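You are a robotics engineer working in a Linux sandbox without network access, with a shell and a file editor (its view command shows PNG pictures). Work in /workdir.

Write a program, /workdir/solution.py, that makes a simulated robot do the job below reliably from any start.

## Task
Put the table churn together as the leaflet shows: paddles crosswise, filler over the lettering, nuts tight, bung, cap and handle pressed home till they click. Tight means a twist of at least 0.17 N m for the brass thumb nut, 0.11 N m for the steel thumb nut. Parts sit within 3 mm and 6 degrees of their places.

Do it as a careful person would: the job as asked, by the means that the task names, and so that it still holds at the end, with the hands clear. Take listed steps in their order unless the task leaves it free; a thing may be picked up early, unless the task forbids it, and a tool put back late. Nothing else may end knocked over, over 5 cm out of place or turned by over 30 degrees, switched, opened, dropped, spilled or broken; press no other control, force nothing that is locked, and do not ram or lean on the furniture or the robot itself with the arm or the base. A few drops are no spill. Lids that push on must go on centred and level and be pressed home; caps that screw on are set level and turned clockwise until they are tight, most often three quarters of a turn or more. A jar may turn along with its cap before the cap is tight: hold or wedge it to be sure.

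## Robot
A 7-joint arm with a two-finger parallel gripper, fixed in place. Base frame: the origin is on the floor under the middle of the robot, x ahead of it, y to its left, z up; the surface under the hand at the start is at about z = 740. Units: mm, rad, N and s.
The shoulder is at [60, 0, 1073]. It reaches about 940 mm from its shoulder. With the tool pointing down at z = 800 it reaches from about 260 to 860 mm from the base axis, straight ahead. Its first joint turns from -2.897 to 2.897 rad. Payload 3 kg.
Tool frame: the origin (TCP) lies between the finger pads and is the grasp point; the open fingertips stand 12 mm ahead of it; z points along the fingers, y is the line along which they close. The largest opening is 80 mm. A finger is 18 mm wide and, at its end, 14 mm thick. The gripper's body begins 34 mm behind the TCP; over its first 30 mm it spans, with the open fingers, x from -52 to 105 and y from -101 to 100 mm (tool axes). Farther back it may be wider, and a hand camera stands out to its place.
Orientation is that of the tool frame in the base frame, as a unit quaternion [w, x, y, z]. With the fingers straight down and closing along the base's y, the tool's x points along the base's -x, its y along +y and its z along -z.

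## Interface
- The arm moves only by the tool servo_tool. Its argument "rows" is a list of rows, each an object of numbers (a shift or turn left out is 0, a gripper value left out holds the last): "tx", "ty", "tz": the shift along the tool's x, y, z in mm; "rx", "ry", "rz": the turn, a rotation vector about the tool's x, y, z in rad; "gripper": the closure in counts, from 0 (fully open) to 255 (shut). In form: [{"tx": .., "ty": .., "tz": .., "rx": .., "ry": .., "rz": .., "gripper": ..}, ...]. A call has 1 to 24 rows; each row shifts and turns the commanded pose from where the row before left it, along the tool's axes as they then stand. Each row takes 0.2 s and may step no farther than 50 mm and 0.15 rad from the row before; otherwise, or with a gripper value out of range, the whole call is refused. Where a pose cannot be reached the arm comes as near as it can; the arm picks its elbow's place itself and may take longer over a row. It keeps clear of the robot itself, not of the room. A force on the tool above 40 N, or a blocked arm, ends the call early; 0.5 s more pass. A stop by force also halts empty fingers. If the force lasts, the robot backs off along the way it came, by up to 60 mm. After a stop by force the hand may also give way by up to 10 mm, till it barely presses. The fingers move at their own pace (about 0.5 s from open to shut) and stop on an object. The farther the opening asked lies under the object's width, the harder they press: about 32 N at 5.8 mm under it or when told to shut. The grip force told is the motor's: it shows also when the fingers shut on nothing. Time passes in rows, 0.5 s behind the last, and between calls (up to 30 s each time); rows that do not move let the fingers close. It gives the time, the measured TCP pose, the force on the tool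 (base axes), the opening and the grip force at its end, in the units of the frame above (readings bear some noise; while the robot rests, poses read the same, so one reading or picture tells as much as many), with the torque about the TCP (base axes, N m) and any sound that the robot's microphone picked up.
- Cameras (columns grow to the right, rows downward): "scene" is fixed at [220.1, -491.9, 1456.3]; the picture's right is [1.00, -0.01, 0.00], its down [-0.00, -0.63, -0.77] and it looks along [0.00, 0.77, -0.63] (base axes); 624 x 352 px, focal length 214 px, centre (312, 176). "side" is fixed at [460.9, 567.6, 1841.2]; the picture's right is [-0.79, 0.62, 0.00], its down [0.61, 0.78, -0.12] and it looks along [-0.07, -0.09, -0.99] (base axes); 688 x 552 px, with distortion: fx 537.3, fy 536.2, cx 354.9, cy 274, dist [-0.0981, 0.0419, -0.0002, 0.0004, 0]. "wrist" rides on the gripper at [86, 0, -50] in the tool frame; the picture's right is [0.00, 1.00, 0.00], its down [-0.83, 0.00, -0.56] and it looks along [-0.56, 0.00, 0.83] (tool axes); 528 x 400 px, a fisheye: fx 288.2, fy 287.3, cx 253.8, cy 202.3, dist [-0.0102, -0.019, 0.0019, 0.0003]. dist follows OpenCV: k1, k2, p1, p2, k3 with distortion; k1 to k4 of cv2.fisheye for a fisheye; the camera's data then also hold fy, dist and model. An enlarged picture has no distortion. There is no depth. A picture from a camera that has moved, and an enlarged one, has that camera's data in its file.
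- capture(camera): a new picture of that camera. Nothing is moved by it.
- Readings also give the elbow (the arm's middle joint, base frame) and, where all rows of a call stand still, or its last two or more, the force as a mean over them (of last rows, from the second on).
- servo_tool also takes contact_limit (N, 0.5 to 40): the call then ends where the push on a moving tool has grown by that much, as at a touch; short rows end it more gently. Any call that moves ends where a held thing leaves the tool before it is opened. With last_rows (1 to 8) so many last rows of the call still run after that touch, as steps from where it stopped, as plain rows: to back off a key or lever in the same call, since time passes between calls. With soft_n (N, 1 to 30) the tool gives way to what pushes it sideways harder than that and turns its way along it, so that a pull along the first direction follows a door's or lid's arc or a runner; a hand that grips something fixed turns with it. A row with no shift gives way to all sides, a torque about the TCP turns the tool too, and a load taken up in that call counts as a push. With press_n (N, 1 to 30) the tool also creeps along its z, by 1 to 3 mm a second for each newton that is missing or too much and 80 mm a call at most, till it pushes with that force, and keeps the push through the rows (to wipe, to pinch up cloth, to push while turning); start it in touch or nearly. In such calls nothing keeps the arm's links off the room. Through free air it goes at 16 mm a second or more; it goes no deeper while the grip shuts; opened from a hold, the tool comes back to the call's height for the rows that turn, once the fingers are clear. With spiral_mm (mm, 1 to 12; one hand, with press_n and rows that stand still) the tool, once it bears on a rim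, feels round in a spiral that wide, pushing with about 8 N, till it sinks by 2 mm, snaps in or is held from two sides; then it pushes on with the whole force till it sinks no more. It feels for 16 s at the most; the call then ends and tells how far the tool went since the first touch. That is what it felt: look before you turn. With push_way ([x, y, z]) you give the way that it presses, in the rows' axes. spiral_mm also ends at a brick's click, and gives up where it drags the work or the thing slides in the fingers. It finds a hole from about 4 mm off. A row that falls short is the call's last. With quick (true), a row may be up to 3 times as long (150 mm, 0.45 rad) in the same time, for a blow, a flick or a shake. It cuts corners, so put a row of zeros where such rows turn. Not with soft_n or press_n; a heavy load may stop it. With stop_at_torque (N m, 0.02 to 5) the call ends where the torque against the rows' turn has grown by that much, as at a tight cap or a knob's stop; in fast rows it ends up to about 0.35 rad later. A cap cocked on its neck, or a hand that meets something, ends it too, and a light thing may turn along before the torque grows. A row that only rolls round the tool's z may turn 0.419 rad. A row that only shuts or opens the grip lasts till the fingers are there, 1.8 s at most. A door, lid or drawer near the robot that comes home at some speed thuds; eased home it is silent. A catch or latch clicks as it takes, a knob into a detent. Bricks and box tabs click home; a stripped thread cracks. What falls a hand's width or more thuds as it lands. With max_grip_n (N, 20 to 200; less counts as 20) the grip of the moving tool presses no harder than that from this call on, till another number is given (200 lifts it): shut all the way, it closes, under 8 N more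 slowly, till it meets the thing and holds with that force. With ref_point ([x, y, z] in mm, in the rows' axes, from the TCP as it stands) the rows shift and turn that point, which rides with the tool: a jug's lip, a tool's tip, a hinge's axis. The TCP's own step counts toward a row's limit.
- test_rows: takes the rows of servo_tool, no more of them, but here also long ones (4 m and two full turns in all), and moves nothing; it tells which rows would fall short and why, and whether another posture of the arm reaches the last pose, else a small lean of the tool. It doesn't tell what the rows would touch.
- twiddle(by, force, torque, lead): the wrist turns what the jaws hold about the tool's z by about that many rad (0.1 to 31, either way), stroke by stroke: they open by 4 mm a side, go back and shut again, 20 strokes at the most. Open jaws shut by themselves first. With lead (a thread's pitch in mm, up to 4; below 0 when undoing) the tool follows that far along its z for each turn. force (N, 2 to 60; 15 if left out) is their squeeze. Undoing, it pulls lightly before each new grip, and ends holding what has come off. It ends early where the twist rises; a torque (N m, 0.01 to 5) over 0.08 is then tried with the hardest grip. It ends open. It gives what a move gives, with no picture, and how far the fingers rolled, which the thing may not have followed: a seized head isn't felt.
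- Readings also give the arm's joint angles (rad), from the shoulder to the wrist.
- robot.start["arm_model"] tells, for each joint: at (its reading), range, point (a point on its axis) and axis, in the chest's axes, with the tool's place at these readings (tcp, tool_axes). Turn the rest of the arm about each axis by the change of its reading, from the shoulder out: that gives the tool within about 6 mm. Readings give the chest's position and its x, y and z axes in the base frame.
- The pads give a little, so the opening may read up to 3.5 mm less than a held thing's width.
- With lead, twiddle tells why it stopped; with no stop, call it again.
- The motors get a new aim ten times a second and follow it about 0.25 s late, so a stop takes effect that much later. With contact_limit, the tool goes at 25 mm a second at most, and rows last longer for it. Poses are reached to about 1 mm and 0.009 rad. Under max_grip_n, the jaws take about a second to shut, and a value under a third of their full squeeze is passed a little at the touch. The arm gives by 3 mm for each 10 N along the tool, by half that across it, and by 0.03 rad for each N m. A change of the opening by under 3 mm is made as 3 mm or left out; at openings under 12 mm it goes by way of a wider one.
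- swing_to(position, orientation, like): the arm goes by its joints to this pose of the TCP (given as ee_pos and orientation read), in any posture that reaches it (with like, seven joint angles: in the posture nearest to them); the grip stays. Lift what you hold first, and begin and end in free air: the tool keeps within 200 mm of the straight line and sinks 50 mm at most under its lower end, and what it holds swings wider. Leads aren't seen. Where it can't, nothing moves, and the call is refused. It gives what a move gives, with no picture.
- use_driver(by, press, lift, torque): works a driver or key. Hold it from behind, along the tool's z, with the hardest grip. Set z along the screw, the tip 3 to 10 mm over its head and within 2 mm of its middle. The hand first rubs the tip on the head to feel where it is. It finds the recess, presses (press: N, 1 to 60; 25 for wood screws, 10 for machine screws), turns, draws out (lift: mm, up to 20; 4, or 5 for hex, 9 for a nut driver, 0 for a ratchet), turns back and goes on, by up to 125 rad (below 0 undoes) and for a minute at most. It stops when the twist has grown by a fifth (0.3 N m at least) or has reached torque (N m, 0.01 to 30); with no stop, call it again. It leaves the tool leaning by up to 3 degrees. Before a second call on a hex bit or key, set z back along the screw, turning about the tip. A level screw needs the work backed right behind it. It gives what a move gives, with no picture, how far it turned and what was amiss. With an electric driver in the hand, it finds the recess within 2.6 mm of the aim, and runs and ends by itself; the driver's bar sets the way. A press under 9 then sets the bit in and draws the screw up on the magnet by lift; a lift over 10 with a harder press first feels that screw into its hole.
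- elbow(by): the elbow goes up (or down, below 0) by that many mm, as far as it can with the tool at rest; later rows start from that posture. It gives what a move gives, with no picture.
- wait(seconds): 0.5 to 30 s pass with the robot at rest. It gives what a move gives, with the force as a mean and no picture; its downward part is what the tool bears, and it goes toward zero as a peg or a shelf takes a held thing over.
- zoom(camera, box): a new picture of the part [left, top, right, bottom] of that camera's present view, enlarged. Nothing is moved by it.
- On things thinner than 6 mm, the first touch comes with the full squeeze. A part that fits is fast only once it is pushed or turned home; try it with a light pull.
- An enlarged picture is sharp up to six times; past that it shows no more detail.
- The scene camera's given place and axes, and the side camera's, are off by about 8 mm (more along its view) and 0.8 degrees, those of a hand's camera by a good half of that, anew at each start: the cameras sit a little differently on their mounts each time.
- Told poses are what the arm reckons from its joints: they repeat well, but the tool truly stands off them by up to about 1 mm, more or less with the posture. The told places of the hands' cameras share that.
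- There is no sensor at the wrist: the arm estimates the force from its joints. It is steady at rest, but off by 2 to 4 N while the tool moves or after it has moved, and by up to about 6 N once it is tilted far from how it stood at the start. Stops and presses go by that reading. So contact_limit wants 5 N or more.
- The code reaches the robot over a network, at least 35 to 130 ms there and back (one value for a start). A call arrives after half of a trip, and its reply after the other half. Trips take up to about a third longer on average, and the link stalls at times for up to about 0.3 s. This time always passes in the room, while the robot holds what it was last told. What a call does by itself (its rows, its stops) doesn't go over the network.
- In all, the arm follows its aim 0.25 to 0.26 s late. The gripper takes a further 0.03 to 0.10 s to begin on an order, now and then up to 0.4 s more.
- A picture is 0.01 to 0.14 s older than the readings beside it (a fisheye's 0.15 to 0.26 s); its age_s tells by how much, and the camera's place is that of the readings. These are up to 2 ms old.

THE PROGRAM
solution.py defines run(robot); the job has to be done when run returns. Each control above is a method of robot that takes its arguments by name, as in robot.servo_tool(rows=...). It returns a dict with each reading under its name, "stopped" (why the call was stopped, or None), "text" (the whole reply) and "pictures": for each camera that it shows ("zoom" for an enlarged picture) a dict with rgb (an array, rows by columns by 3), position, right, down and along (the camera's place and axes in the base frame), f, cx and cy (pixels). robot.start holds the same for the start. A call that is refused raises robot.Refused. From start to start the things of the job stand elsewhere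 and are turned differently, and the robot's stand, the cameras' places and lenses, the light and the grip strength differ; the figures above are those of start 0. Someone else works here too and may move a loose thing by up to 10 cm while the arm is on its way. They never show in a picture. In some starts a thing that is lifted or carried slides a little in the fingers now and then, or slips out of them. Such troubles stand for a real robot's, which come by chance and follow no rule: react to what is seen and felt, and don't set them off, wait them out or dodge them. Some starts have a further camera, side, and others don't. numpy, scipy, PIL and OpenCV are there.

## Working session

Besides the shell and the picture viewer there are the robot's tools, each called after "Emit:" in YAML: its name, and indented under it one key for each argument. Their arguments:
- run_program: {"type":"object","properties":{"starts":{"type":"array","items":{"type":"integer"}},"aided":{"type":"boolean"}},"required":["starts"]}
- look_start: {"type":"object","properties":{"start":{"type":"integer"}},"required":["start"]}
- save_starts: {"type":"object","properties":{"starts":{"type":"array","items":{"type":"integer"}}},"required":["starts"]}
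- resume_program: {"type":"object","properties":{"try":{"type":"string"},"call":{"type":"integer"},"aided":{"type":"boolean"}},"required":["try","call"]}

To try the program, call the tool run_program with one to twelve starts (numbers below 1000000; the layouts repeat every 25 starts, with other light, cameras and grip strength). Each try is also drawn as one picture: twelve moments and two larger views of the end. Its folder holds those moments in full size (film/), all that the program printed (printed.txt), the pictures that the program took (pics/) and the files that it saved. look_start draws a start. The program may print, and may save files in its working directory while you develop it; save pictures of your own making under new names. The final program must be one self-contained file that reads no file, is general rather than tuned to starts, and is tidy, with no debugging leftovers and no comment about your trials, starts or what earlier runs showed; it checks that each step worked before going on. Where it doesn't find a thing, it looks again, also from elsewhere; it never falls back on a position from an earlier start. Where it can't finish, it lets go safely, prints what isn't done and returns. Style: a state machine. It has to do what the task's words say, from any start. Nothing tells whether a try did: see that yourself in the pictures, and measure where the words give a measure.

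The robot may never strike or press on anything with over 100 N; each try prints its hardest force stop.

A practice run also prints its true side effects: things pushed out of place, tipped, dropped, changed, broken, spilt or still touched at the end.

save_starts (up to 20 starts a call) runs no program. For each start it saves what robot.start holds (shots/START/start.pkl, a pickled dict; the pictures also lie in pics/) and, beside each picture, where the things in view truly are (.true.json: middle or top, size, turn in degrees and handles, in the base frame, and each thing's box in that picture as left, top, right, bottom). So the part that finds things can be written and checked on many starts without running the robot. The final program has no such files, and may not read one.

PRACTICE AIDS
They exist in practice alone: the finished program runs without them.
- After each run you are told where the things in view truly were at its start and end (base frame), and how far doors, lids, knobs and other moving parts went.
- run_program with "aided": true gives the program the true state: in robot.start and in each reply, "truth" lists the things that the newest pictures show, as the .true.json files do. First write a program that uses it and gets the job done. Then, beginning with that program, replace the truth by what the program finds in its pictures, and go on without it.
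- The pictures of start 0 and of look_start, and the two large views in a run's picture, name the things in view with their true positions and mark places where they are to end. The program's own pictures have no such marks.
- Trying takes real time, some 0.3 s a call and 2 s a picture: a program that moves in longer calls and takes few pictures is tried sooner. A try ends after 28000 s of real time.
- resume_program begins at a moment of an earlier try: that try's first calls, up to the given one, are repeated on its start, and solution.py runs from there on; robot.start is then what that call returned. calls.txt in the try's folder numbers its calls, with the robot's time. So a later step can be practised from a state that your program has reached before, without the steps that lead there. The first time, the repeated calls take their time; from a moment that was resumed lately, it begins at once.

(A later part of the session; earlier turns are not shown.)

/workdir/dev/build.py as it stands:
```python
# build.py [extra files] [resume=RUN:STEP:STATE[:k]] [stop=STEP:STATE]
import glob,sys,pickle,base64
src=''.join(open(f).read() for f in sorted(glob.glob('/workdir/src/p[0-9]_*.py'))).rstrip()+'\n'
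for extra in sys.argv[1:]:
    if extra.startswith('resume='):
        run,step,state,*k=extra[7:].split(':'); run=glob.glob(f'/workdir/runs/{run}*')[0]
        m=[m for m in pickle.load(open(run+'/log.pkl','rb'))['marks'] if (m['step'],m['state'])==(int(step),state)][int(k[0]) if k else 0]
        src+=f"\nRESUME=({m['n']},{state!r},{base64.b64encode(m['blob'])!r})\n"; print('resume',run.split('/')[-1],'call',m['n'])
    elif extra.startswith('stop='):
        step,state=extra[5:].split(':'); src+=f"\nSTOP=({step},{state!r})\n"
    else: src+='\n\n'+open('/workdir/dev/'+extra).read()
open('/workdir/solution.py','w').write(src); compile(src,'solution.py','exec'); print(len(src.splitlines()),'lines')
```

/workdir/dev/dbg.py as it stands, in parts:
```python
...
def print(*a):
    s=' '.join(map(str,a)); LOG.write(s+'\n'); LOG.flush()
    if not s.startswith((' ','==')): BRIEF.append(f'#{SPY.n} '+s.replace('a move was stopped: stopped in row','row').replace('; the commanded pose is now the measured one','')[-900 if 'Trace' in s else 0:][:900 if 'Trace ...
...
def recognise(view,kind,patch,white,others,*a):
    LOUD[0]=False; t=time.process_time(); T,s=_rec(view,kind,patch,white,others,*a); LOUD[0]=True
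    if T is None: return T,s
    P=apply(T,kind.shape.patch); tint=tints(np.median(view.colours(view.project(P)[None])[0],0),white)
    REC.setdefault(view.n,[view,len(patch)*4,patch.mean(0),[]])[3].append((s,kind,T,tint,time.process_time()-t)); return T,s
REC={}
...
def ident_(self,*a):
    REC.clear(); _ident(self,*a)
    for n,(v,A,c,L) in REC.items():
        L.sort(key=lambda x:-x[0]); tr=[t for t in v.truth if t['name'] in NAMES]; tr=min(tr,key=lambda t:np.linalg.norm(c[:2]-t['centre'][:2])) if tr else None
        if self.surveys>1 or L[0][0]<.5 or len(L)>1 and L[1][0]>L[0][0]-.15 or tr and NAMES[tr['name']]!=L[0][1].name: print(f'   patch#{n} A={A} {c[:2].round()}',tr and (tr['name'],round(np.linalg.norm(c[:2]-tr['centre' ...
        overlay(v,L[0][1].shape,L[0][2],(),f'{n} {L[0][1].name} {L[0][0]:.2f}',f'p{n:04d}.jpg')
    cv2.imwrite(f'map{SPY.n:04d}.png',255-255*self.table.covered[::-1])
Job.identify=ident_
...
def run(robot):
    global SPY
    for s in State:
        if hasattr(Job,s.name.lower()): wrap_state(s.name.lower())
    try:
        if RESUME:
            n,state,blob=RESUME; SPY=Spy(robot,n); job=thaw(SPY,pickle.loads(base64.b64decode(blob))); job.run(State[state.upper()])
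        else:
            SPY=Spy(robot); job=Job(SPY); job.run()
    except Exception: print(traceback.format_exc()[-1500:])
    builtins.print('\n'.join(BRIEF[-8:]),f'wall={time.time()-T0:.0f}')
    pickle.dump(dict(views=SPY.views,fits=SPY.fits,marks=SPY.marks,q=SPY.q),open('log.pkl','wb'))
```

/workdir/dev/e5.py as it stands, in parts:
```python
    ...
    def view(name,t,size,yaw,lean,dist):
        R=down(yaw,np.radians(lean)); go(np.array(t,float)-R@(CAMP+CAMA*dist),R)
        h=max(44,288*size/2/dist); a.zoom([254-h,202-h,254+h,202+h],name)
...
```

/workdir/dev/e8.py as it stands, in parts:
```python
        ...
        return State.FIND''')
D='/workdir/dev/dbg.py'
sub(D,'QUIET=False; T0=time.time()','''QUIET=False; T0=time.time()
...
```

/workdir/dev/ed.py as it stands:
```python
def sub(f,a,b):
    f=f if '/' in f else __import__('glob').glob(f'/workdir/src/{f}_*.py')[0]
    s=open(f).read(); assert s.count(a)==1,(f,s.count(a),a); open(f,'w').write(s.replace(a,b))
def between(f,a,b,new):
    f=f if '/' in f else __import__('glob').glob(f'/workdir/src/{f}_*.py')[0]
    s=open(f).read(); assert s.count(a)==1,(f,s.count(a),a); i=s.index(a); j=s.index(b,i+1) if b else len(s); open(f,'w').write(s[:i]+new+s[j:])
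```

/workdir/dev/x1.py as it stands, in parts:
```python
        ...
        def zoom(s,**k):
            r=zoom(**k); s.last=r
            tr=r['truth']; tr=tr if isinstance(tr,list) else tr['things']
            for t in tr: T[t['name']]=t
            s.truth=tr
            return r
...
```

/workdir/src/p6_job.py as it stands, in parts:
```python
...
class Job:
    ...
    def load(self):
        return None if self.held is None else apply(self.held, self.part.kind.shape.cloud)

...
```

Emit:
run_program:
  starts: [7,8,9,10,11,12,13,14,15,16]
  aided: true

```text
start 7: the program did not end by itself; ended at 110 s after 60 calls; force stops 0; side effects: none; picture: runs/027_start7/film.png
truly, at the start (base frame, mm): churn crock middle [515.0, 460.0, 804.0], turned 116.0 degrees; churn spindle middle [364.0, 614.0, 821.0], turned -28.0 degrees; churn paddle middle [252.0, 554.0, 752.0], turned 20.0 degrees; churn paddle middle [24.0, 610.0, 752.0], turned 22.0 degrees; paddle collar middle [363.0, 289.0, 747.0], turned -135.0 degrees; churn lid middle [648.0, 232.0, 767.0], turned -130.0 degrees; churn pinion middle [305.0, 413.0, 750.0], turned -156.0 degrees; crank wheel middle [733.0, 31.0, 760.0], turned 32.0 degrees; brass thumb nut middle [331.0, 363.0, 747.0], turned -62.0 degrees; brass thumb nut middle [392.0, 225.0, 747.0], turned 151.0 degrees; spindle cap middle [360.0, 747.0, 748.0], turned 147.0 degrees; steel thumb nut middle [676.0, 409.0, 746.0], turned 53.0 degrees; crank handle middle [432.0, 191.0, 750.0], turned 46.0 degrees; filler bung middle [403.0, 390.0, 752.0], turned -167.0 degrees
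truly, at the end (base frame, mm): churn crock middle [515.0, 460.0, 804.0], turned 116.0 degrees; churn spindle middle [364.0, 614.0, 821.0], turned -28.0 degrees; churn paddle middle [252.0, 554.0, 752.0], turned 20.0 degrees; churn paddle middle [24.0, 610.0, 752.0], turned 22.0 degrees; paddle collar middle [363.0, 289.0, 747.0], turned -135.0 degrees; churn lid middle [648.0, 232.0, 767.0], turned -130.0 degrees; churn pinion middle [305.0, 413.0, 750.0], turned -156.0 degrees; crank wheel middle [733.0, 31.0, 760.0], turned 32.0 degrees; brass thumb nut middle [331.0, 363.0, 747.0], turned -62.0 degrees; brass thumb nut middle [392.0, 225.0, 747.0], turned 151.0 degrees; spindle cap middle [360.0, 747.0, 748.0], turned 147.0 degrees; steel thumb nut middle [676.0, 409.0, 746.0], turned 53.0 degrees; crank handle middle [432.0, 191.0, 750.0], turned 46.0 degrees; filler bung middle [403.0, 390.0, 752.0], turned -167.0 degrees; spindle holder middle [367.0, 617.0, 749.0], turned -43.0 degrees; table churn leaflet middle [662.0, 636.0, 873.0], turned -41.0 degrees

start 8: the program ran to its end; ended at 215 s after 101 calls; force stops 0; side effects: none; picture: runs/027_start8/film.png
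truly, at the start (base frame, mm): churn crock middle [551.0, 570.0, 804.0], turned 57.0 degrees; churn spindle middle [442.0, 691.0, 821.0], turned -9.0 degrees; churn paddle middle [381.0, 623.0, 752.0], turned -47.0 degrees; churn paddle middle [364.0, 790.0, 752.0], turned -117.0 degrees; paddle collar middle [643.0, 376.0, 747.0], turned -68.0 degrees; churn lid middle [792.0, 327.0, 767.0], turned 118.0 degrees; churn pinion middle [304.0, 622.0, 750.0], turned 70.0 degrees; crank wheel middle [819.0, 87.0, 760.0], turned -23.0 degrees; brass thumb nut middle [533.0, 344.0, 747.0], turned 162.0 degrees; brass thumb nut middle [408.0, 483.0, 747.0], turned 75.0 degrees; spindle cap middle [206.0, 637.0, 748.0], turned -146.0 degrees; steel thumb nut middle [643.0, 312.0, 746.0], turned 170.0 degrees; crank handle middle [659.0, 202.0, 750.0], turned -170.0 degrees; filler bung middle [466.0, 358.0, 752.0], turned -130.0 degrees
truly, at the end (base frame, mm): churn crock middle [551.0, 570.0, 804.0], turned 57.0 degrees; churn spindle middle [442.0, 691.0, 821.0], turned -9.0 degrees; churn paddle middle [381.0, 623.0, 752.0], turned -47.0 degrees; churn paddle middle [364.0, 790.0, 752.0], turned -117.0 degrees; paddle collar middle [643.0, 376.0, 747.0], turned -68.0 degrees; churn lid middle [792.0, 327.0, 767.0], turned 118.0 degrees; churn pinion middle [304.0, 622.0, 750.0], turned 70.0 degrees; crank wheel middle [819.0, 87.0, 760.0], turned -23.0 degrees; brass thumb nut middle [533.0, 344.0, 747.0], turned 162.0 degrees; brass thumb nut middle [408.0, 483.0, 747.0], turned 75.0 degrees; spindle cap middle [206.0, 637.0, 748.0], turned -146.0 degrees; steel thumb nut middle [643.0, 312.0, 746.0], turned 170.0 degrees; crank handle middle [659.0, 202.0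, 750.0], turned -170.0 degrees; filler bung middle [466.0, 358.0, 752.0], turned -130.0 degrees; spindle holder middle [443.0, 695.0, 749.0], turned -24.0 degrees; table churn leaflet middle [806.0, 657.0, 873.0], turned -50.0 degrees
#20 spindle: the arm fell short of its goal wall=481

start 9: the program did not end by itself; ended at 125 s after 60 calls; force stops 0; side effects: none; picture: runs/027_start9/film.png
truly, at the start (base frame, mm): churn crock middle [543.0, 291.0, 804.0], turned -144.0 degrees; churn spindle middle [549.0, 556.0, 821.0], turned -7.0 degrees; churn paddle middle [191.0, 542.0, 752.0], turned -138.0 degrees; churn paddle middle [309.0, 491.0, 752.0], turned 98.0 degrees; paddle collar middle [621.0, 513.0, 747.0], turned 58.0 degrees; churn lid middle [847.0, 296.0, 767.0], turned 71.0 degrees; churn pinion middle [439.0, 667.0, 750.0], turned -77.0 degrees; crank wheel middle [711.0, 158.0, 760.0], turned -109.0 degrees; brass thumb nut middle [369.0, 547.0, 747.0], turned -2.0 degrees; brass thumb nut middle [703.0, 372.0, 747.0], turned 155.0 degrees; spindle cap middle [405.0, 569.0, 748.0], turned -47.0 degrees; steel thumb nut middle [450.0, 196.0, 746.0], turned -47.0 degrees; crank handle middle [724.0, 15.0, 750.0], turned 114.0 degrees; filler bung middle [672.0, 49.0, 752.0], turned 84.0 degrees
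truly, at the end (base frame, mm): churn crock middle [543.0, 291.0, 804.0], turned -144.0 degrees; churn spindle middle [549.0, 556.0, 821.0], turned -7.0 degrees; churn paddle middle [191.0, 542.0, 752.0], turned -138.0 degrees; churn paddle middle [309.0, 491.0, 752.0], turned 98.0 degrees; paddle collar middle [621.0, 513.0, 747.0], turned 58.0 degrees; churn lid middle [847.0, 296.0, 767.0], turned 71.0 degrees; churn pinion middle [439.0, 667.0, 750.0], turned -77.0 degrees; crank wheel middle [711.0, 158.0, 760.0], turned -109.0 degrees; brass thumb nut middle [369.0, 547.0, 747.0], turned -2.0 degrees; brass thumb nut middle [703.0, 372.0, 747.0], turned 155.0 degrees; spindle cap middle [405.0, 569.0, 748.0], turned -47.0 degrees; steel thumb nut middle [450.0, 196.0, 746.0], turned -47.0 degrees; crank handle middle [724.0, 15.0, 750.0], turned 114.0 degrees; filler bung middle [672.0, 49.0, 752.0], turned 84.0 degrees; spindle holder middle [550.0, 560.0, 749.0], turned -22.0 degrees

start 10: the program did not end by itself; ended at 128 s after 64 calls; force stops 0; side effects: none; picture: runs/027_start10/film.png
truly, at the start (base frame, mm): churn crock middle [570.0, 362.0, 804.0], turned -77.0 degrees; churn spindle middle [529.0, 568.0, 821.0], turned -24.0 degrees; churn paddle middle [328.0, 613.0, 752.0], turned 53.0 degrees; churn paddle middle [274.0, 466.0, 752.0], turned 36.0 degrees; paddle collar middle [452.0, 239.0, 747.0], turned -170.0 degrees; churn lid middle [723.0, 193.0, 767.0], turned 146.0 degrees; churn pinion middle [333.0, 538.0, 750.0], turned 49.0 degrees; crank wheel middle [762.0, 6.0, 760.0], turned 16.0 degrees; brass thumb nut middle [496.0, 214.0, 747.0], turned 160.0 degrees; brass thumb nut middle [843.0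, 280.0, 747.0], turned -14.0 degrees; spindle cap middle [375.0, 427.0, 748.0], turned -152.0 degrees; steel thumb nut middle [708.0, 471.0, 746.0], turned -143.0 degrees; crank handle middle [616.0, 72.0, 750.0], turned 153.0 degrees; filler bung middle [388.0, 292.0, 752.0], turned 62.0 degrees
truly, at the end (base frame, mm): churn crock middle [570.0, 362.0, 804.0], turned -77.0 degrees; churn spindle middle [529.0, 568.0, 821.0], turned -24.0 degrees; churn paddle middle [328.0, 613.0, 752.0], turned 53.0 degrees; churn paddle middle [274.0, 466.0, 752.0], turned 36.0 degrees; paddle collar middle [452.0, 239.0, 747.0], turned -170.0 degrees; churn lid middle [723.0, 193.0, 767.0], turned 146.0 degrees; churn pinion middle [333.0, 538.0, 750.0], turned 49.0 degrees; crank wheel middle [762.0, 6.0, 760.0], turned 16.0 degrees; brass thumb nut middle [496.0, 214.0, 747.0], turned 160.0 degrees; brass thumb nut middle [843.0, 280.0, 747.0], turned -14.0 degrees; spindle cap middle [375.0, 427.0, 748.0], turned -152.0 degrees; steel thumb nut middle [708.0, 471.0, 746.0], turned -143.0 degrees; crank handle middle [616.0, 72.0, 750.0], turned 153.0 degrees; filler bung middle [388.0, 292.0, 752.0], turned 62.0 degrees; spindle holder middle [532.0, 571.0, 749.0], turned -39.0 degrees

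start 11: the program ran to its end; ended at 166 s after 77 calls; force stops 0; side effects: none; picture: runs/027_start11/film.png
truly, at the start (base frame, mm): churn crock middle [538.0, 426.0, 804.0], turned -96.0 degrees; churn spindle middle [412.0, 549.0, 821.0], turned -45.0 degrees; churn paddle middle [370.0, 669.0, 752.0], turned -125.0 degrees; churn paddle middle [197.0, 632.0, 752.0], turned 82.0 degrees; paddle collar middle [291.0, 706.0, 747.0], turned 151.0 degrees; churn lid middle [743.0, 307.0, 767.0], turned -90.0 degrees; churn pinion middle [487.0, 659.0, 750.0], turned -110.0 degrees; crank wheel middle [385.0, 328.0, 760.0], turned 20.0 degrees; brass thumb nut middle [288.0, 361.0, 747.0], turned -25.0 degrees; brass thumb nut middle [641.0, 132.0, 747.0], turned -152.0 degrees; spindle cap middle [307.0, 592.0, 748.0], turned 109.0 degrees; steel thumb nut middle [746.0, 80.0, 746.0], turned -147.0 degrees; crank handle middle [487.0, 236.0, 750.0], turned -138.0 degrees; filler bung middle [331.0, 475.0, 752.0], turned 79.0 degrees
truly, at the end (base frame, mm): churn crock middle [538.0, 426.0, 804.0], turned -96.0 degrees; churn spindle middle [412.0, 549.0, 821.0], turned -45.0 degrees; churn paddle middle [370.0, 669.0, 752.0], turned -125.0 degrees; churn paddle middle [197.0, 632.0, 752.0], turned 82.0 degrees; paddle collar middle [291.0, 706.0, 747.0], turned 151.0 degrees; churn lid middle [743.0, 307.0, 767.0], turned -90.0 degrees; churn pinion middle [487.0, 659.0, 750.0], turned -110.0 degrees; crank wheel middle [385.0, 328.0, 760.0], turned 20.0 degrees; brass thumb nut middle [288.0, 361.0, 747.0], turned -25.0 degrees; brass thumb nut middle [641.0, 132.0, 747.0], turned -152.0 degrees; spindle cap middle [307.0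, 592.0, 748.0], turned 109.0 degrees; steel thumb nut middle [746.0, 80.0, 746.0], turned -147.0 degrees; crank handle middle [487.0, 236.0, 750.0], turned -138.0 degrees; filler bung middle [331.0, 475.0, 752.0], turned 79.0 degrees; spindle holder middle [416.0, 551.0, 749.0], turned -60.0 degrees; table churn leaflet middle [678.0, 695.0, 873.0], turned -46.0 degrees
 wall=430

start 12: the program ran to its end; ended at 169 s after 79 calls; force stops 0; side effects: none; picture: runs/027_start12/film.png
truly, at the start (base frame, mm): churn crock middle [634.0, 393.0, 804.0], turned 48.0 degrees; churn spindle middle [484.0, 561.0, 821.0], turned -4.0 degrees; churn paddle middle [332.0, 512.0, 752.0], turned 140.0 degrees; churn paddle middle [349.0, 623.0, 752.0], turned 114.0 degrees; paddle collar middle [133.0, 578.0, 747.0], turned 84.0 degrees; churn lid middle [756.0, 272.0, 767.0], turned -149.0 degrees; churn pinion middle [430.0, 344.0, 750.0], turned 139.0 degrees; crank wheel middle [599.0, 163.0, 760.0], turned -131.0 degrees; brass thumb nut middle [452.0, 420.0, 747.0], turned 4.0 degrees; brass thumb nut middle [572.0, 263.0, 747.0], turned 31.0 degrees; spindle cap middle [341.0, 419.0, 748.0], turned 150.0 degrees; steel thumb nut middle [928.0, 120.0, 746.0], turned 86.0 degrees; crank handle middle [658.0, 51.0, 750.0], turned -80.0 degrees; filler bung middle [550.0, 515.0, 752.0], turned -178.0 degrees
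truly, at the end (base frame, mm): churn crock middle [634.0, 393.0, 804.0], turned 48.0 degrees; churn spindle middle [484.0, 561.0, 821.0], turned -4.0 degrees; churn paddle middle [332.0, 512.0, 752.0], turned 140.0 degrees; churn paddle middle [349.0, 623.0, 752.0], turned 114.0 degrees; paddle collar middle [133.0, 578.0, 747.0], turned 84.0 degrees; churn lid middle [756.0, 272.0, 767.0], turned -149.0 degrees; churn pinion middle [430.0, 344.0, 750.0], turned 139.0 degrees; crank wheel middle [599.0, 163.0, 760.0], turned -131.0 degrees; brass thumb nut middle [452.0, 420.0, 747.0], turned 4.0 degrees; brass thumb nut middle [572.0, 263.0, 747.0], turned 31.0 degrees; spindle cap middle [341.0, 419.0, 748.0], turned 150.0 degrees; steel thumb nut middle [928.0, 120.0, 746.0], turned 86.0 degrees; crank handle middle [658.0, 51.0, 750.0], turned -80.0 degrees; filler bung middle [550.0, 515.0, 752.0], turned -178.0 degrees; table churn leaflet middle [774.0, 587.0, 873.0], turned -40.0 degrees; spindle holder middle [485.0, 565.0, 749.0], turned -19.0 degrees
 wall=417

start 13: the program ran to its end; ended at 165 s after 80 calls; force stops 0; side effects: none; picture: runs/027_start13/film.png
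truly, at the start (base frame, mm): churn crock middle [397.0, 524.0, 804.0], turned -45.0 degrees; churn spindle middle [455.0, 637.0, 821.0], turned 4.0 degrees; churn paddle middle [128.0, 702.0, 752.0], turned -91.0 degrees; churn paddle middle [269.0, 766.0, 752.0], turned 128.0 degrees; paddle collar middle [321.0, 625.0, 747.0], turned -22.0 degrees; churn lid middle [633.0, 303.0, 767.0], turned -138.0 degrees; churn pinion middle [222.0, 640.0, 750.0], turned -19.0 degrees; crank wheel middle [626.0, 464.0, 760.0], turned -137.0 degrees; brass thumb nut middle [499.0, 554.0, 747.0], turned 32.0 degrees; brass thumb nut middle [290.0, 378.0, 747.0], turned 73.0 degrees; spindle cap middle [251.0, 549.0, 748.0], turned 42.0 degrees; steel thumb nut middle [448.0, 336.0, 746.0], turned -19.0 degrees; crank handle middle [799.0, 249.0, 750.0], turned 91.0 degrees; filler bung middle [331.0, 453.0, 752.0], turned 48.0 degrees
truly, at the end (base frame, mm): churn crock middle [397.0, 524.0, 804.0], turned -45.0 degrees; churn spindle middle [455.0, 637.0, 821.0], turned 4.0 degrees; churn paddle middle [128.0, 702.0, 752.0], turned -91.0 degrees; churn paddle middle [269.0, 766.0, 752.0], turned 128.0 degrees; paddle collar middle [321.0, 625.0, 747.0], turned -22.0 degrees; churn lid middle [633.0, 303.0, 767.0], turned -138.0 degrees; churn pinion middle [222.0, 640.0, 750.0], turned -19.0 degrees; crank wheel middle [626.0, 464.0, 760.0], turned -137.0 degrees; brass thumb nut middle [499.0, 554.0, 747.0], turned 32.0 degrees; brass thumb nut middle [290.0, 378.0, 747.0], turned 73.0 degrees; spindle cap middle [251.0, 549.0, 748.0], turned 42.0 degrees; steel thumb nut middle [448.0, 336.0, 746.0], turned -19.0 degrees; crank handle middle [799.0, 249.0, 750.0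], turned 91.0 degrees; filler bung middle [331.0, 453.0, 752.0], turned 48.0 degrees; spindle holder middle [456.0, 641.0, 749.0], turned -11.0 degrees; table churn leaflet middle [568.0, 792.0, 873.0], turned -47.0 degrees
 wall=424

start 14: the program ran to its end; ended at 178 s after 81 calls; force stops 0; side effects: none; picture: runs/027_start14/film.png
truly, at the start (base frame, mm): churn crock middle [613.0, 396.0, 804.0], turned -119.0 degrees; churn spindle middle [501.0, 584.0, 821.0], turned 4.0 degrees; churn paddle middle [447.0, 493.0, 752.0], turned 109.0 degrees; churn paddle middle [254.0, 508.0, 752.0], turned 60.0 degrees; paddle collar middle [450.0, 657.0, 747.0], turned 106.0 degrees; churn lid middle [808.0, 217.0, 767.0], turned -52.0 degrees; churn pinion middle [395.0, 290.0, 750.0], turned 0.0 degrees; crank wheel middle [632.0, 169.0, 760.0], turned 106.0 degrees; brass thumb nut middle [485.0, 712.0, 747.0], turned 104.0 degrees; brass thumb nut middle [512.0, 282.0, 747.0], turned -2.0 degrees; spindle cap middle [412.0, 439.0, 748.0], turned -169.0 degrees; steel thumb nut middle [689.0, 107.0, 746.0], turned -92.0 degrees; crank handle middle [428.0, 224.0, 750.0], turned 91.0 degrees; filler bung middle [669.0, 261.0, 752.0], turned 147.0 degrees; spindle holder middle [502.0, 588.0, 749.0], turned -11.0 degrees
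truly, at the end (base frame, mm): churn crock middle [613.0, 396.0, 804.0], turned -119.0 degrees; churn spindle middle [501.0, 584.0, 821.0], turned 4.0 degrees; churn paddle middle [447.0, 493.0, 752.0], turned 109.0 degrees; churn paddle middle [254.0, 508.0, 752.0], turned 60.0 degrees; paddle collar middle [450.0, 657.0, 747.0], turned 106.0 degrees; churn lid middle [808.0, 217.0, 767.0], turned -52.0 degrees; churn pinion middle [395.0, 290.0, 750.0], turned 0.0 degrees; crank wheel middle [632.0, 169.0, 760.0], turned 106.0 degrees; brass thumb nut middle [485.0, 712.0, 747.0], turned 104.0 degrees; brass thumb nut middle [512.0, 282.0, 747.0], turned -2.0 degrees; spindle cap middle [412.0, 439.0, 748.0], turned -169.0 degrees; steel thumb nut middle [689.0, 107.0, 746.0], turned -92.0 degrees; crank handle middle [428.0, 224.0, 750.0], turned 91.0 degrees; filler bung middle [669.0, 261.0, 752.0], turned 147.0 degrees; table churn leaflet middle [771.0, 571.0, 873.0], turned -39.0 degrees; spindle holder middle [502.0, 588.0, 749.0], turned -11.0 degrees
 wall=436

start 15: the program did not end by itself; ended at 134 s after 65 calls; force stops 0; side effects: none; picture: runs/027_start15/film.png
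truly, at the start (base frame, mm): churn crock middle [502.0, 399.0, 804.0], turned -78.0 degrees; churn spindle middle [426.0, 584.0, 821.0], turned -34.0 degrees; churn paddle middle [397.0, 751.0, 752.0], turned -87.0 degrees; churn paddle middle [204.0, 606.0, 752.0], turned -50.0 degrees; paddle collar middle [495.0, 221.0, 747.0], turned 62.0 degrees; churn lid middle [915.0, 106.0, 767.0], turned 74.0 degrees; churn pinion middle [319.0, 363.0, 750.0], turned 127.0 degrees; crank wheel middle [648.0, 255.0, 760.0], turned -138.0 degrees; brass thumb nut middle [403.0, 506.0, 747.0], turned 148.0 degrees; brass thumb nut middle [639.0, 81.0, 747.0], turned -49.0 degrees; spindle cap middle [157.0, 543.0, 748.0], turned -107.0 degrees; steel thumb nut middle [813.0, 238.0, 746.0], turned -15.0 degrees; crank handle middle [661.0, 164.0, 750.0], turned -24.0 degrees; filler bung middle [675.0, 457.0, 752.0], turned -150.0 degrees
truly, at the end (base frame, mm): churn crock middle [502.0, 399.0, 804.0], turned -78.0 degrees; churn spindle middle [426.0, 584.0, 821.0], turned -34.0 degrees; churn paddle middle [397.0, 751.0, 752.0], turned -87.0 degrees; churn paddle middle [204.0, 606.0, 752.0], turned -50.0 degrees; paddle collar middle [495.0, 221.0, 747.0], turned 62.0 degrees; churn lid middle [915.0, 106.0, 767.0], turned 74.0 degrees; churn pinion middle [319.0, 363.0, 750.0], turned 127.0 degrees; crank wheel middle [648.0, 255.0, 760.0], turned -138.0 degrees; brass thumb nut middle [403.0, 506.0, 747.0], turned 148.0 degrees; brass thumb nut middle [639.0, 81.0, 747.0], turned -49.0 degrees; spindle cap middle [157.0, 543.0, 748.0], turned -107.0 degrees; steel thumb nut middle [813.0, 238.0, 746.0], turned -15.0 degrees; crank handle middle [661.0, 164.0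, 750.0], turned -24.0 degrees; filler bung middle [675.0, 457.0, 752.0], turned -150.0 degrees; spindle holder middle [429.0, 586.0, 749.0], turned -49.0 degrees

start 16: the program ran to its end; ended at 168 s after 76 calls; force stops 0; side effects: none; picture: runs/027_start16/film.png
truly, at the start (base frame, mm): churn crock middle [573.0, 452.0, 804.0], turned 106.0 degrees; churn spindle middle [486.0, 615.0, 821.0], turned -19.0 degrees; churn paddle middle [279.0, 690.0, 752.0], turned 78.0 degrees; churn paddle middle [135.0, 599.0, 752.0], turned 96.0 degrees; paddle collar middle [424.0, 535.0, 747.0], turned -175.0 degrees; churn lid middle [716.0, 193.0, 767.0], turned 179.0 degrees; churn pinion middle [381.0, 635.0, 750.0], turned -104.0 degrees; crank wheel middle [600.0, 45.0, 760.0], turned -99.0 degrees; brass thumb nut middle [166.0, 699.0, 747.0], turned -61.0 degrees; brass thumb nut middle [569.0, 131.0, 747.0], turned -113.0 degrees; spindle cap middle [435.0, 722.0, 748.0], turned 78.0 degrees; steel thumb nut middle [790.0, 74.0, 746.0], turned 71.0 degrees; crank handle middle [491.0, 301.0, 750.0], turned -88.0 degrees; filler bung middle [326.0, 495.0, 752.0], turned -120.0 degrees; spindle holder middle [488.0, 618.0, 749.0], turned -34.0 degrees
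truly, at the end (base frame, mm): churn crock middle [573.0, 452.0, 804.0], turned 106.0 degrees; churn spindle middle [486.0, 615.0, 821.0], turned -19.0 degrees; churn paddle middle [279.0, 690.0, 752.0], turned 78.0 degrees; churn paddle middle [135.0, 599.0, 752.0], turned 96.0 degrees; paddle collar middle [424.0, 535.0, 747.0], turned -175.0 degrees; churn lid middle [716.0, 193.0, 767.0], turned 179.0 degrees; churn pinion middle [381.0, 635.0, 750.0], turned -104.0 degrees; crank wheel middle [600.0, 45.0, 760.0], turned -99.0 degrees; brass thumb nut middle [166.0, 699.0, 747.0], turned -61.0 degrees; brass thumb nut middle [569.0, 131.0, 747.0], turned -113.0 degrees; spindle cap middle [435.0, 722.0, 748.0], turned 78.0 degrees; steel thumb nut middle [790.0, 74.0, 746.0], turned 71.0 degrees; crank handle middle [491.0, 301.0, 750.0], turned -88.0 degrees; filler bung middle [326.0, 495.0, 752.0], turned -120.0 degrees; spindle holder middle [488.0, 618.0, 749.0], turned -34.0 degrees; table churn leaflet middle [746.0, 633.0, 873.0], turned -50.0 degrees
 wall=425
```

```bash
cd /workdir/runs; for s in 7 9 10 15; do echo "--- $s"; cat 027_start$s/printed.txt | tail -5; tail -3 027_start$s/log.txt | cut -c1-200; tail -2 027_start$s/calls.txt | cut -c1-200; done; free -m; cat /sys/fs/cgroup/memory.max /sys/fs/cgroup/memory.peak /sys/fs/cgroup/memory.events 2>/dev/null; dmesg 2>/dev/null | tail -5; df -h /workdir | tail -1; du -sh /workdir/runs
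```

```text
--- 7
   #1 servo_tool  [0] p=[63.2, 501.2, 1108.7] F=[-0.3, -0.4, 0.1] M=[0.07, -0.03, 0.07] w=80.0  
   #3 swing_to {'q': [2.079, 0.161, -0.326, 1.953, -0.522, 1.197, -1.15]}  p=[35.9, 571.8, 1052.3] F=[0.0, 0.5, -2.6] M=[-0.01, -0.13, 0.08] w=80.0  
   fit#5 other 0.80 [ -96.14  551.2  1050.92] yaw -167.1 tilt 148.6 (0.1s)
59 109.6 s servo_tool
60 109.7 s zoom
--- 9
   #1 servo_tool  [0] p=[236.4, 317.5, 1018.4] F=[0.0, 0.0, 0.0] M=[0.0, -0.01, 0.0] w=79.9  
   #3 swing_to {'q': [1.372, 0.157, -0.108, 1.946, -0.555, 1.216, -1.129]}  p=[313.1, 513.5, 1052.2] F=[0.3, -1.3, -0.3] M=[0.1, 0.21, 0.21] w=79.9  
   fit#5 other 0.90 [ -95.68  551.64 1054.68] yaw -166.6 tilt 148.8 (0.1s)
59 124.9 s servo_tool
60 125.0 s zoom
--- 10
   #3 swing_to {'q': [0.944, 0.15, -0.218, 1.958, -0.541, 1.206, -1.138]}  p=[537.2, 312.5, 1052.7] F=[-1.3, 1.5, -1.1] M=[-0.04, -0.23, -0.01] w=80.0  
   fit#6 other 0.67 [ -98.7   550.68 1055.27] yaw -168.2 tilt 148.6 (0.1s)
   patch#30 A=5168 [532. 578.] ('spindle holder', 7) [ 0.26  0.27 -0.3 ] spindle holder=0.49/t0.0 paddle=0.20/t0.0 wheel=0.15/t0.0 1.4s
63 125.2 s zoom
64 127.8 s servo_tool
--- 15
   #1 servo_tool  [0] p=[420.9, 186.5, 1077.3] F=[0.2, 0.1, -0.1] M=[0.0, 0.02, 0.0] w=80.0  
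   #3 swing_to {'q': [0.969, 0.154, -0.304, 1.96, -0.529, 1.197, -1.147]}  p=[554.0, 285.5, 1053.0] F=[1.4, 0.6, 0.8] M=[-0.13, 0.1, 0.03] w=80.0  
   fit#6 other 0.72 [ -98.5   550.38 1053.47] yaw -166.7 tilt 148.6 (0.1s)
64 131.3 s servo_tool
65 134.0 s servo_tool
               total        used        free      shared  buff/cache   available
Mem:            3984         346        3625          13         231        3637
Swap:              0           0           0
/dev/vda        252G  2.3G   79G   3% /
825M	/workdir/runs
```

```bash
cd /workdir/dev; python3 - <<'E'
from ed import *
f='/workdir/dev/dbg.py'
sub(f,"    REC.setdefault(view.n,","    for e in REC.values():\n        if e[0] is not view: e[0]._maps={}\n    REC.setdefault(view.n,")
sub(f,"f'wall={time.time()-T0:.0f}')\n    pickle","f'wall={time.time()-T0:.0f} rss={__import__(\"resource\").getrusage(0).ru_maxrss//1024}')\n    pickle")
sub(f,"    cv2.imwrite(f'map{SPY.n:04d}.png'","    REC.clear(); cv2.imwrite(f'map{SPY.n:04d}.png'")
E
python3 -c "
from PIL import Image; import glob
print(Image.open(sorted(glob.glob('/workdir/runs/027_start8/pics/*zoom.png'))[0]).size)"
cut -c1-220 ../runs/027_start8/log.txt; python3 build.py dbg.py stop=0:next_step; python3 real.py 027_start8 027_start11 027_start12 027_start13 027_start14 027_start16
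```

```text
(528, 528)
== survey [spindle] call 0 t=0 wall=0
   #1 servo_tool  [0] p=[324.5, 283.4, 1119.1] F=[0.1, -0.1, 0.1] M=[0.02, 0.02, 0.01] w=80.0  
   #3 swing_to {'q': [1.292, 0.161, -0.281, 1.951, -0.532, 1.206, -1.138]}  p=[429.9, 436.3, 1052.0] F=[-1.5, -0.6, 0.0] M=[-0.13, -0.12, -0.11] w=80.0  
spindle: the arm fell short of its goal
== recover [spindle] call 20 t=38 wall=48
   #21 wait {'seconds': 1.5}  p=[753.6, 320.4, 1048.2] F=[-1.6, -0.9, 0.0] M=[-0.02, -0.24, 0.01] w=80.0  
   #22 servo_tool  [0] p=[753.6, 320.4, 1048.2] F=[-1.6, -0.6, 0.1] M=[-0.04, -0.24, 0.0] w=80.0  
== survey [spindle] call 23 t=42 wall=53
   #24 servo_tool  [0] p=[753.6, 320.3, 1048.2] F=[-1.6, -0.8, 0.0] M=[-0.02, -0.24, 0.01] w=80.0  
   #26 swing_to {'q': [0.929, 0.157, -0.305, 1.957, -0.532, 1.199, -1.145]}  p=[566.7, 264.2, 1052.6] F=[-0.6, -0.3, 0.2] M=[0.22, -0.08, -0.04] w=80.0  
   fit#29 other 0.67 [ -95.41  548.55 1056.42] yaw -166.5 tilt 148.7 (0.1s)
   patch#76 A=488 [497. 614.] ('churn crock', 70) [ 0.4   0.29 -0.75] cap=0.31/t0.0 handle=0.27/t1.5 bung=0.12/t0.0 0.5s
   patch#82 A=260 [467. 734.] ('spindle holder', 46) [ 0.19  0.17 -0.76] handle=0.19/t1.5 steel nut=0.15/t0.0 cap=0.14/t0.0 0.4s
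== study_crock [spindle] call 90 t=190 wall=454
   fit#101 crock 0.58 [550.61 571.56 740.48] yaw 57.5 tilt 0.0 (0.1s)
   calib 0.55 [ 85.24  -4.36 -46.89] [-0.0024  0.0133  0.0028] [551.6 569.7 740.2] [None, np.float64(0.0)]
1905 lines
027_start8 ['second paddle r=849 w8 23/-0.1>23/0.6 t0.0', 'FAIL lid r=803 grasps=254 spots=0 mountable=True', 'FAIL first brass nut r=588 grasps=193 spots=44 mountable=False', 'handle r=614 w21 23/3.0>-55/1.4 t0.2']
027_start11 ['handle r=466 w21 0/0.2>0/0.4 t1.5', 'handle r=581 w21 34/3.5>-54/-1.2 t0.0']
027_start12 ['FAIL steel nut r=875 grasps=0 spots=102 mountable=True', 'handle r=601 w21 -40/1.6>42/1.1 t0.0']
027_start13 ['collar r=678 w25.8 -17/1.7>-17/0.4 t0.0', 'second paddle r=794 w24 11/0.4>11/0.2 t0.0', 'second brass nut r=708 w22 11/2.5>11/0.3 t0.0', 'bung r=528 w29 23/-0.2>23/0.3 t0.0', 'handle r=789 w21 6/1.3>6/0.2 t1.6', 'handle r=620 w21 29/0.2>-52/1.2 t0.2']
027_start14 ['second brass nut r=829 w22 23/-0.3>23/0.2 t0.0', 'handle r=443 w21 23/1.1>-55/-1.3 t0.2']
027_start16 ['cap r=816 w18 23/0.2>23/0.2 t0.0', 'handle r=516 w21 11/1.0>11/0.2 t1.5', 'handle r=580 w21 -40/0.2>46/1.2 t0.0']
```

```bash
cd /workdir/dev; python3 - <<'E'
from lib import *
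D=pickle.load(open('/workdir/runs/027_start8/log.pkl','rb'))
for q in D['q'][10:17]: print(q)
import collections
Q=np.array([q[3] for r in glob.glob('/workdir/runs/02[5-7]*/log.pkl') for q in pickle.load(open(r,'rb'))['q']])
print(Q.min(0),Q.max(0))
E
python3 -c "
import pickle,glob
s=pickle.load(open(glob.glob('/workdir/shots/*/start.pkl')[0],'rb')); 
for j in s['arm_model']['joints']: print(j)"
```

```text
(16, 'servo_tool', [435.3, -429.6, 1052.9], [0.312, 0.284, -1.089, 1.977, -0.318, 1.124, -1.29], [201.9, -31.0, 1365.9], 28.6)
(17, 'elbow', [435.2, -429.7, 1052.9], [0.124, 0.216, -0.874, 1.97, -0.407, 1.15, -1.229], [186.9, -48.0, 1370.1], 29.8)
(19, 'servo_tool', [724.9, -110.9, 1049.9], [0.38, 0.517, -0.515, 1.522, -0.318, 1.251, -1.332], [278.0, 44.0, 1312.1], 33.8)
(20, 'servo_tool', [753.6, 320.4, 1048.2], [0.702, 0.897, -0.274, 0.841, -0.333, 1.503, -1.414], [300.8, 174.1, 1208.1], 37.5)
(21, 'wait', [753.6, 320.4, 1048.2], [0.702, 0.897, -0.274, 0.841, -0.333, 1.503, -1.414], [300.8, 174.1, 1208.1], 39.6)
(22, 'servo_tool', [753.6, 320.4, 1048.2], [0.702, 0.897, -0.274, 0.841, -0.333, 1.503, -1.414], [300.8, 174.1, 1208.1], 40.6)
(23, 'servo_tool', [753.6, 320.4, 1048.2], [0.702, 0.897, -0.274, 0.841, -0.333, 1.503, -1.414], [300.8, 174.1, 1208.1], 42.0)
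[-0.476 -0.679 -1.164  0.82  -0.953  0.024 -3.571] [2.157 1.227 1.096 2.826 0.731 1.798 1.796]Traceback (most recent call last):
  File "<string>", line 4, in <module>
    for j in s['arm_model']['joints']: print(j)
             ~~~~~~~~~~~~~~^^^^^^^^^^
KeyError: 'joints'
```

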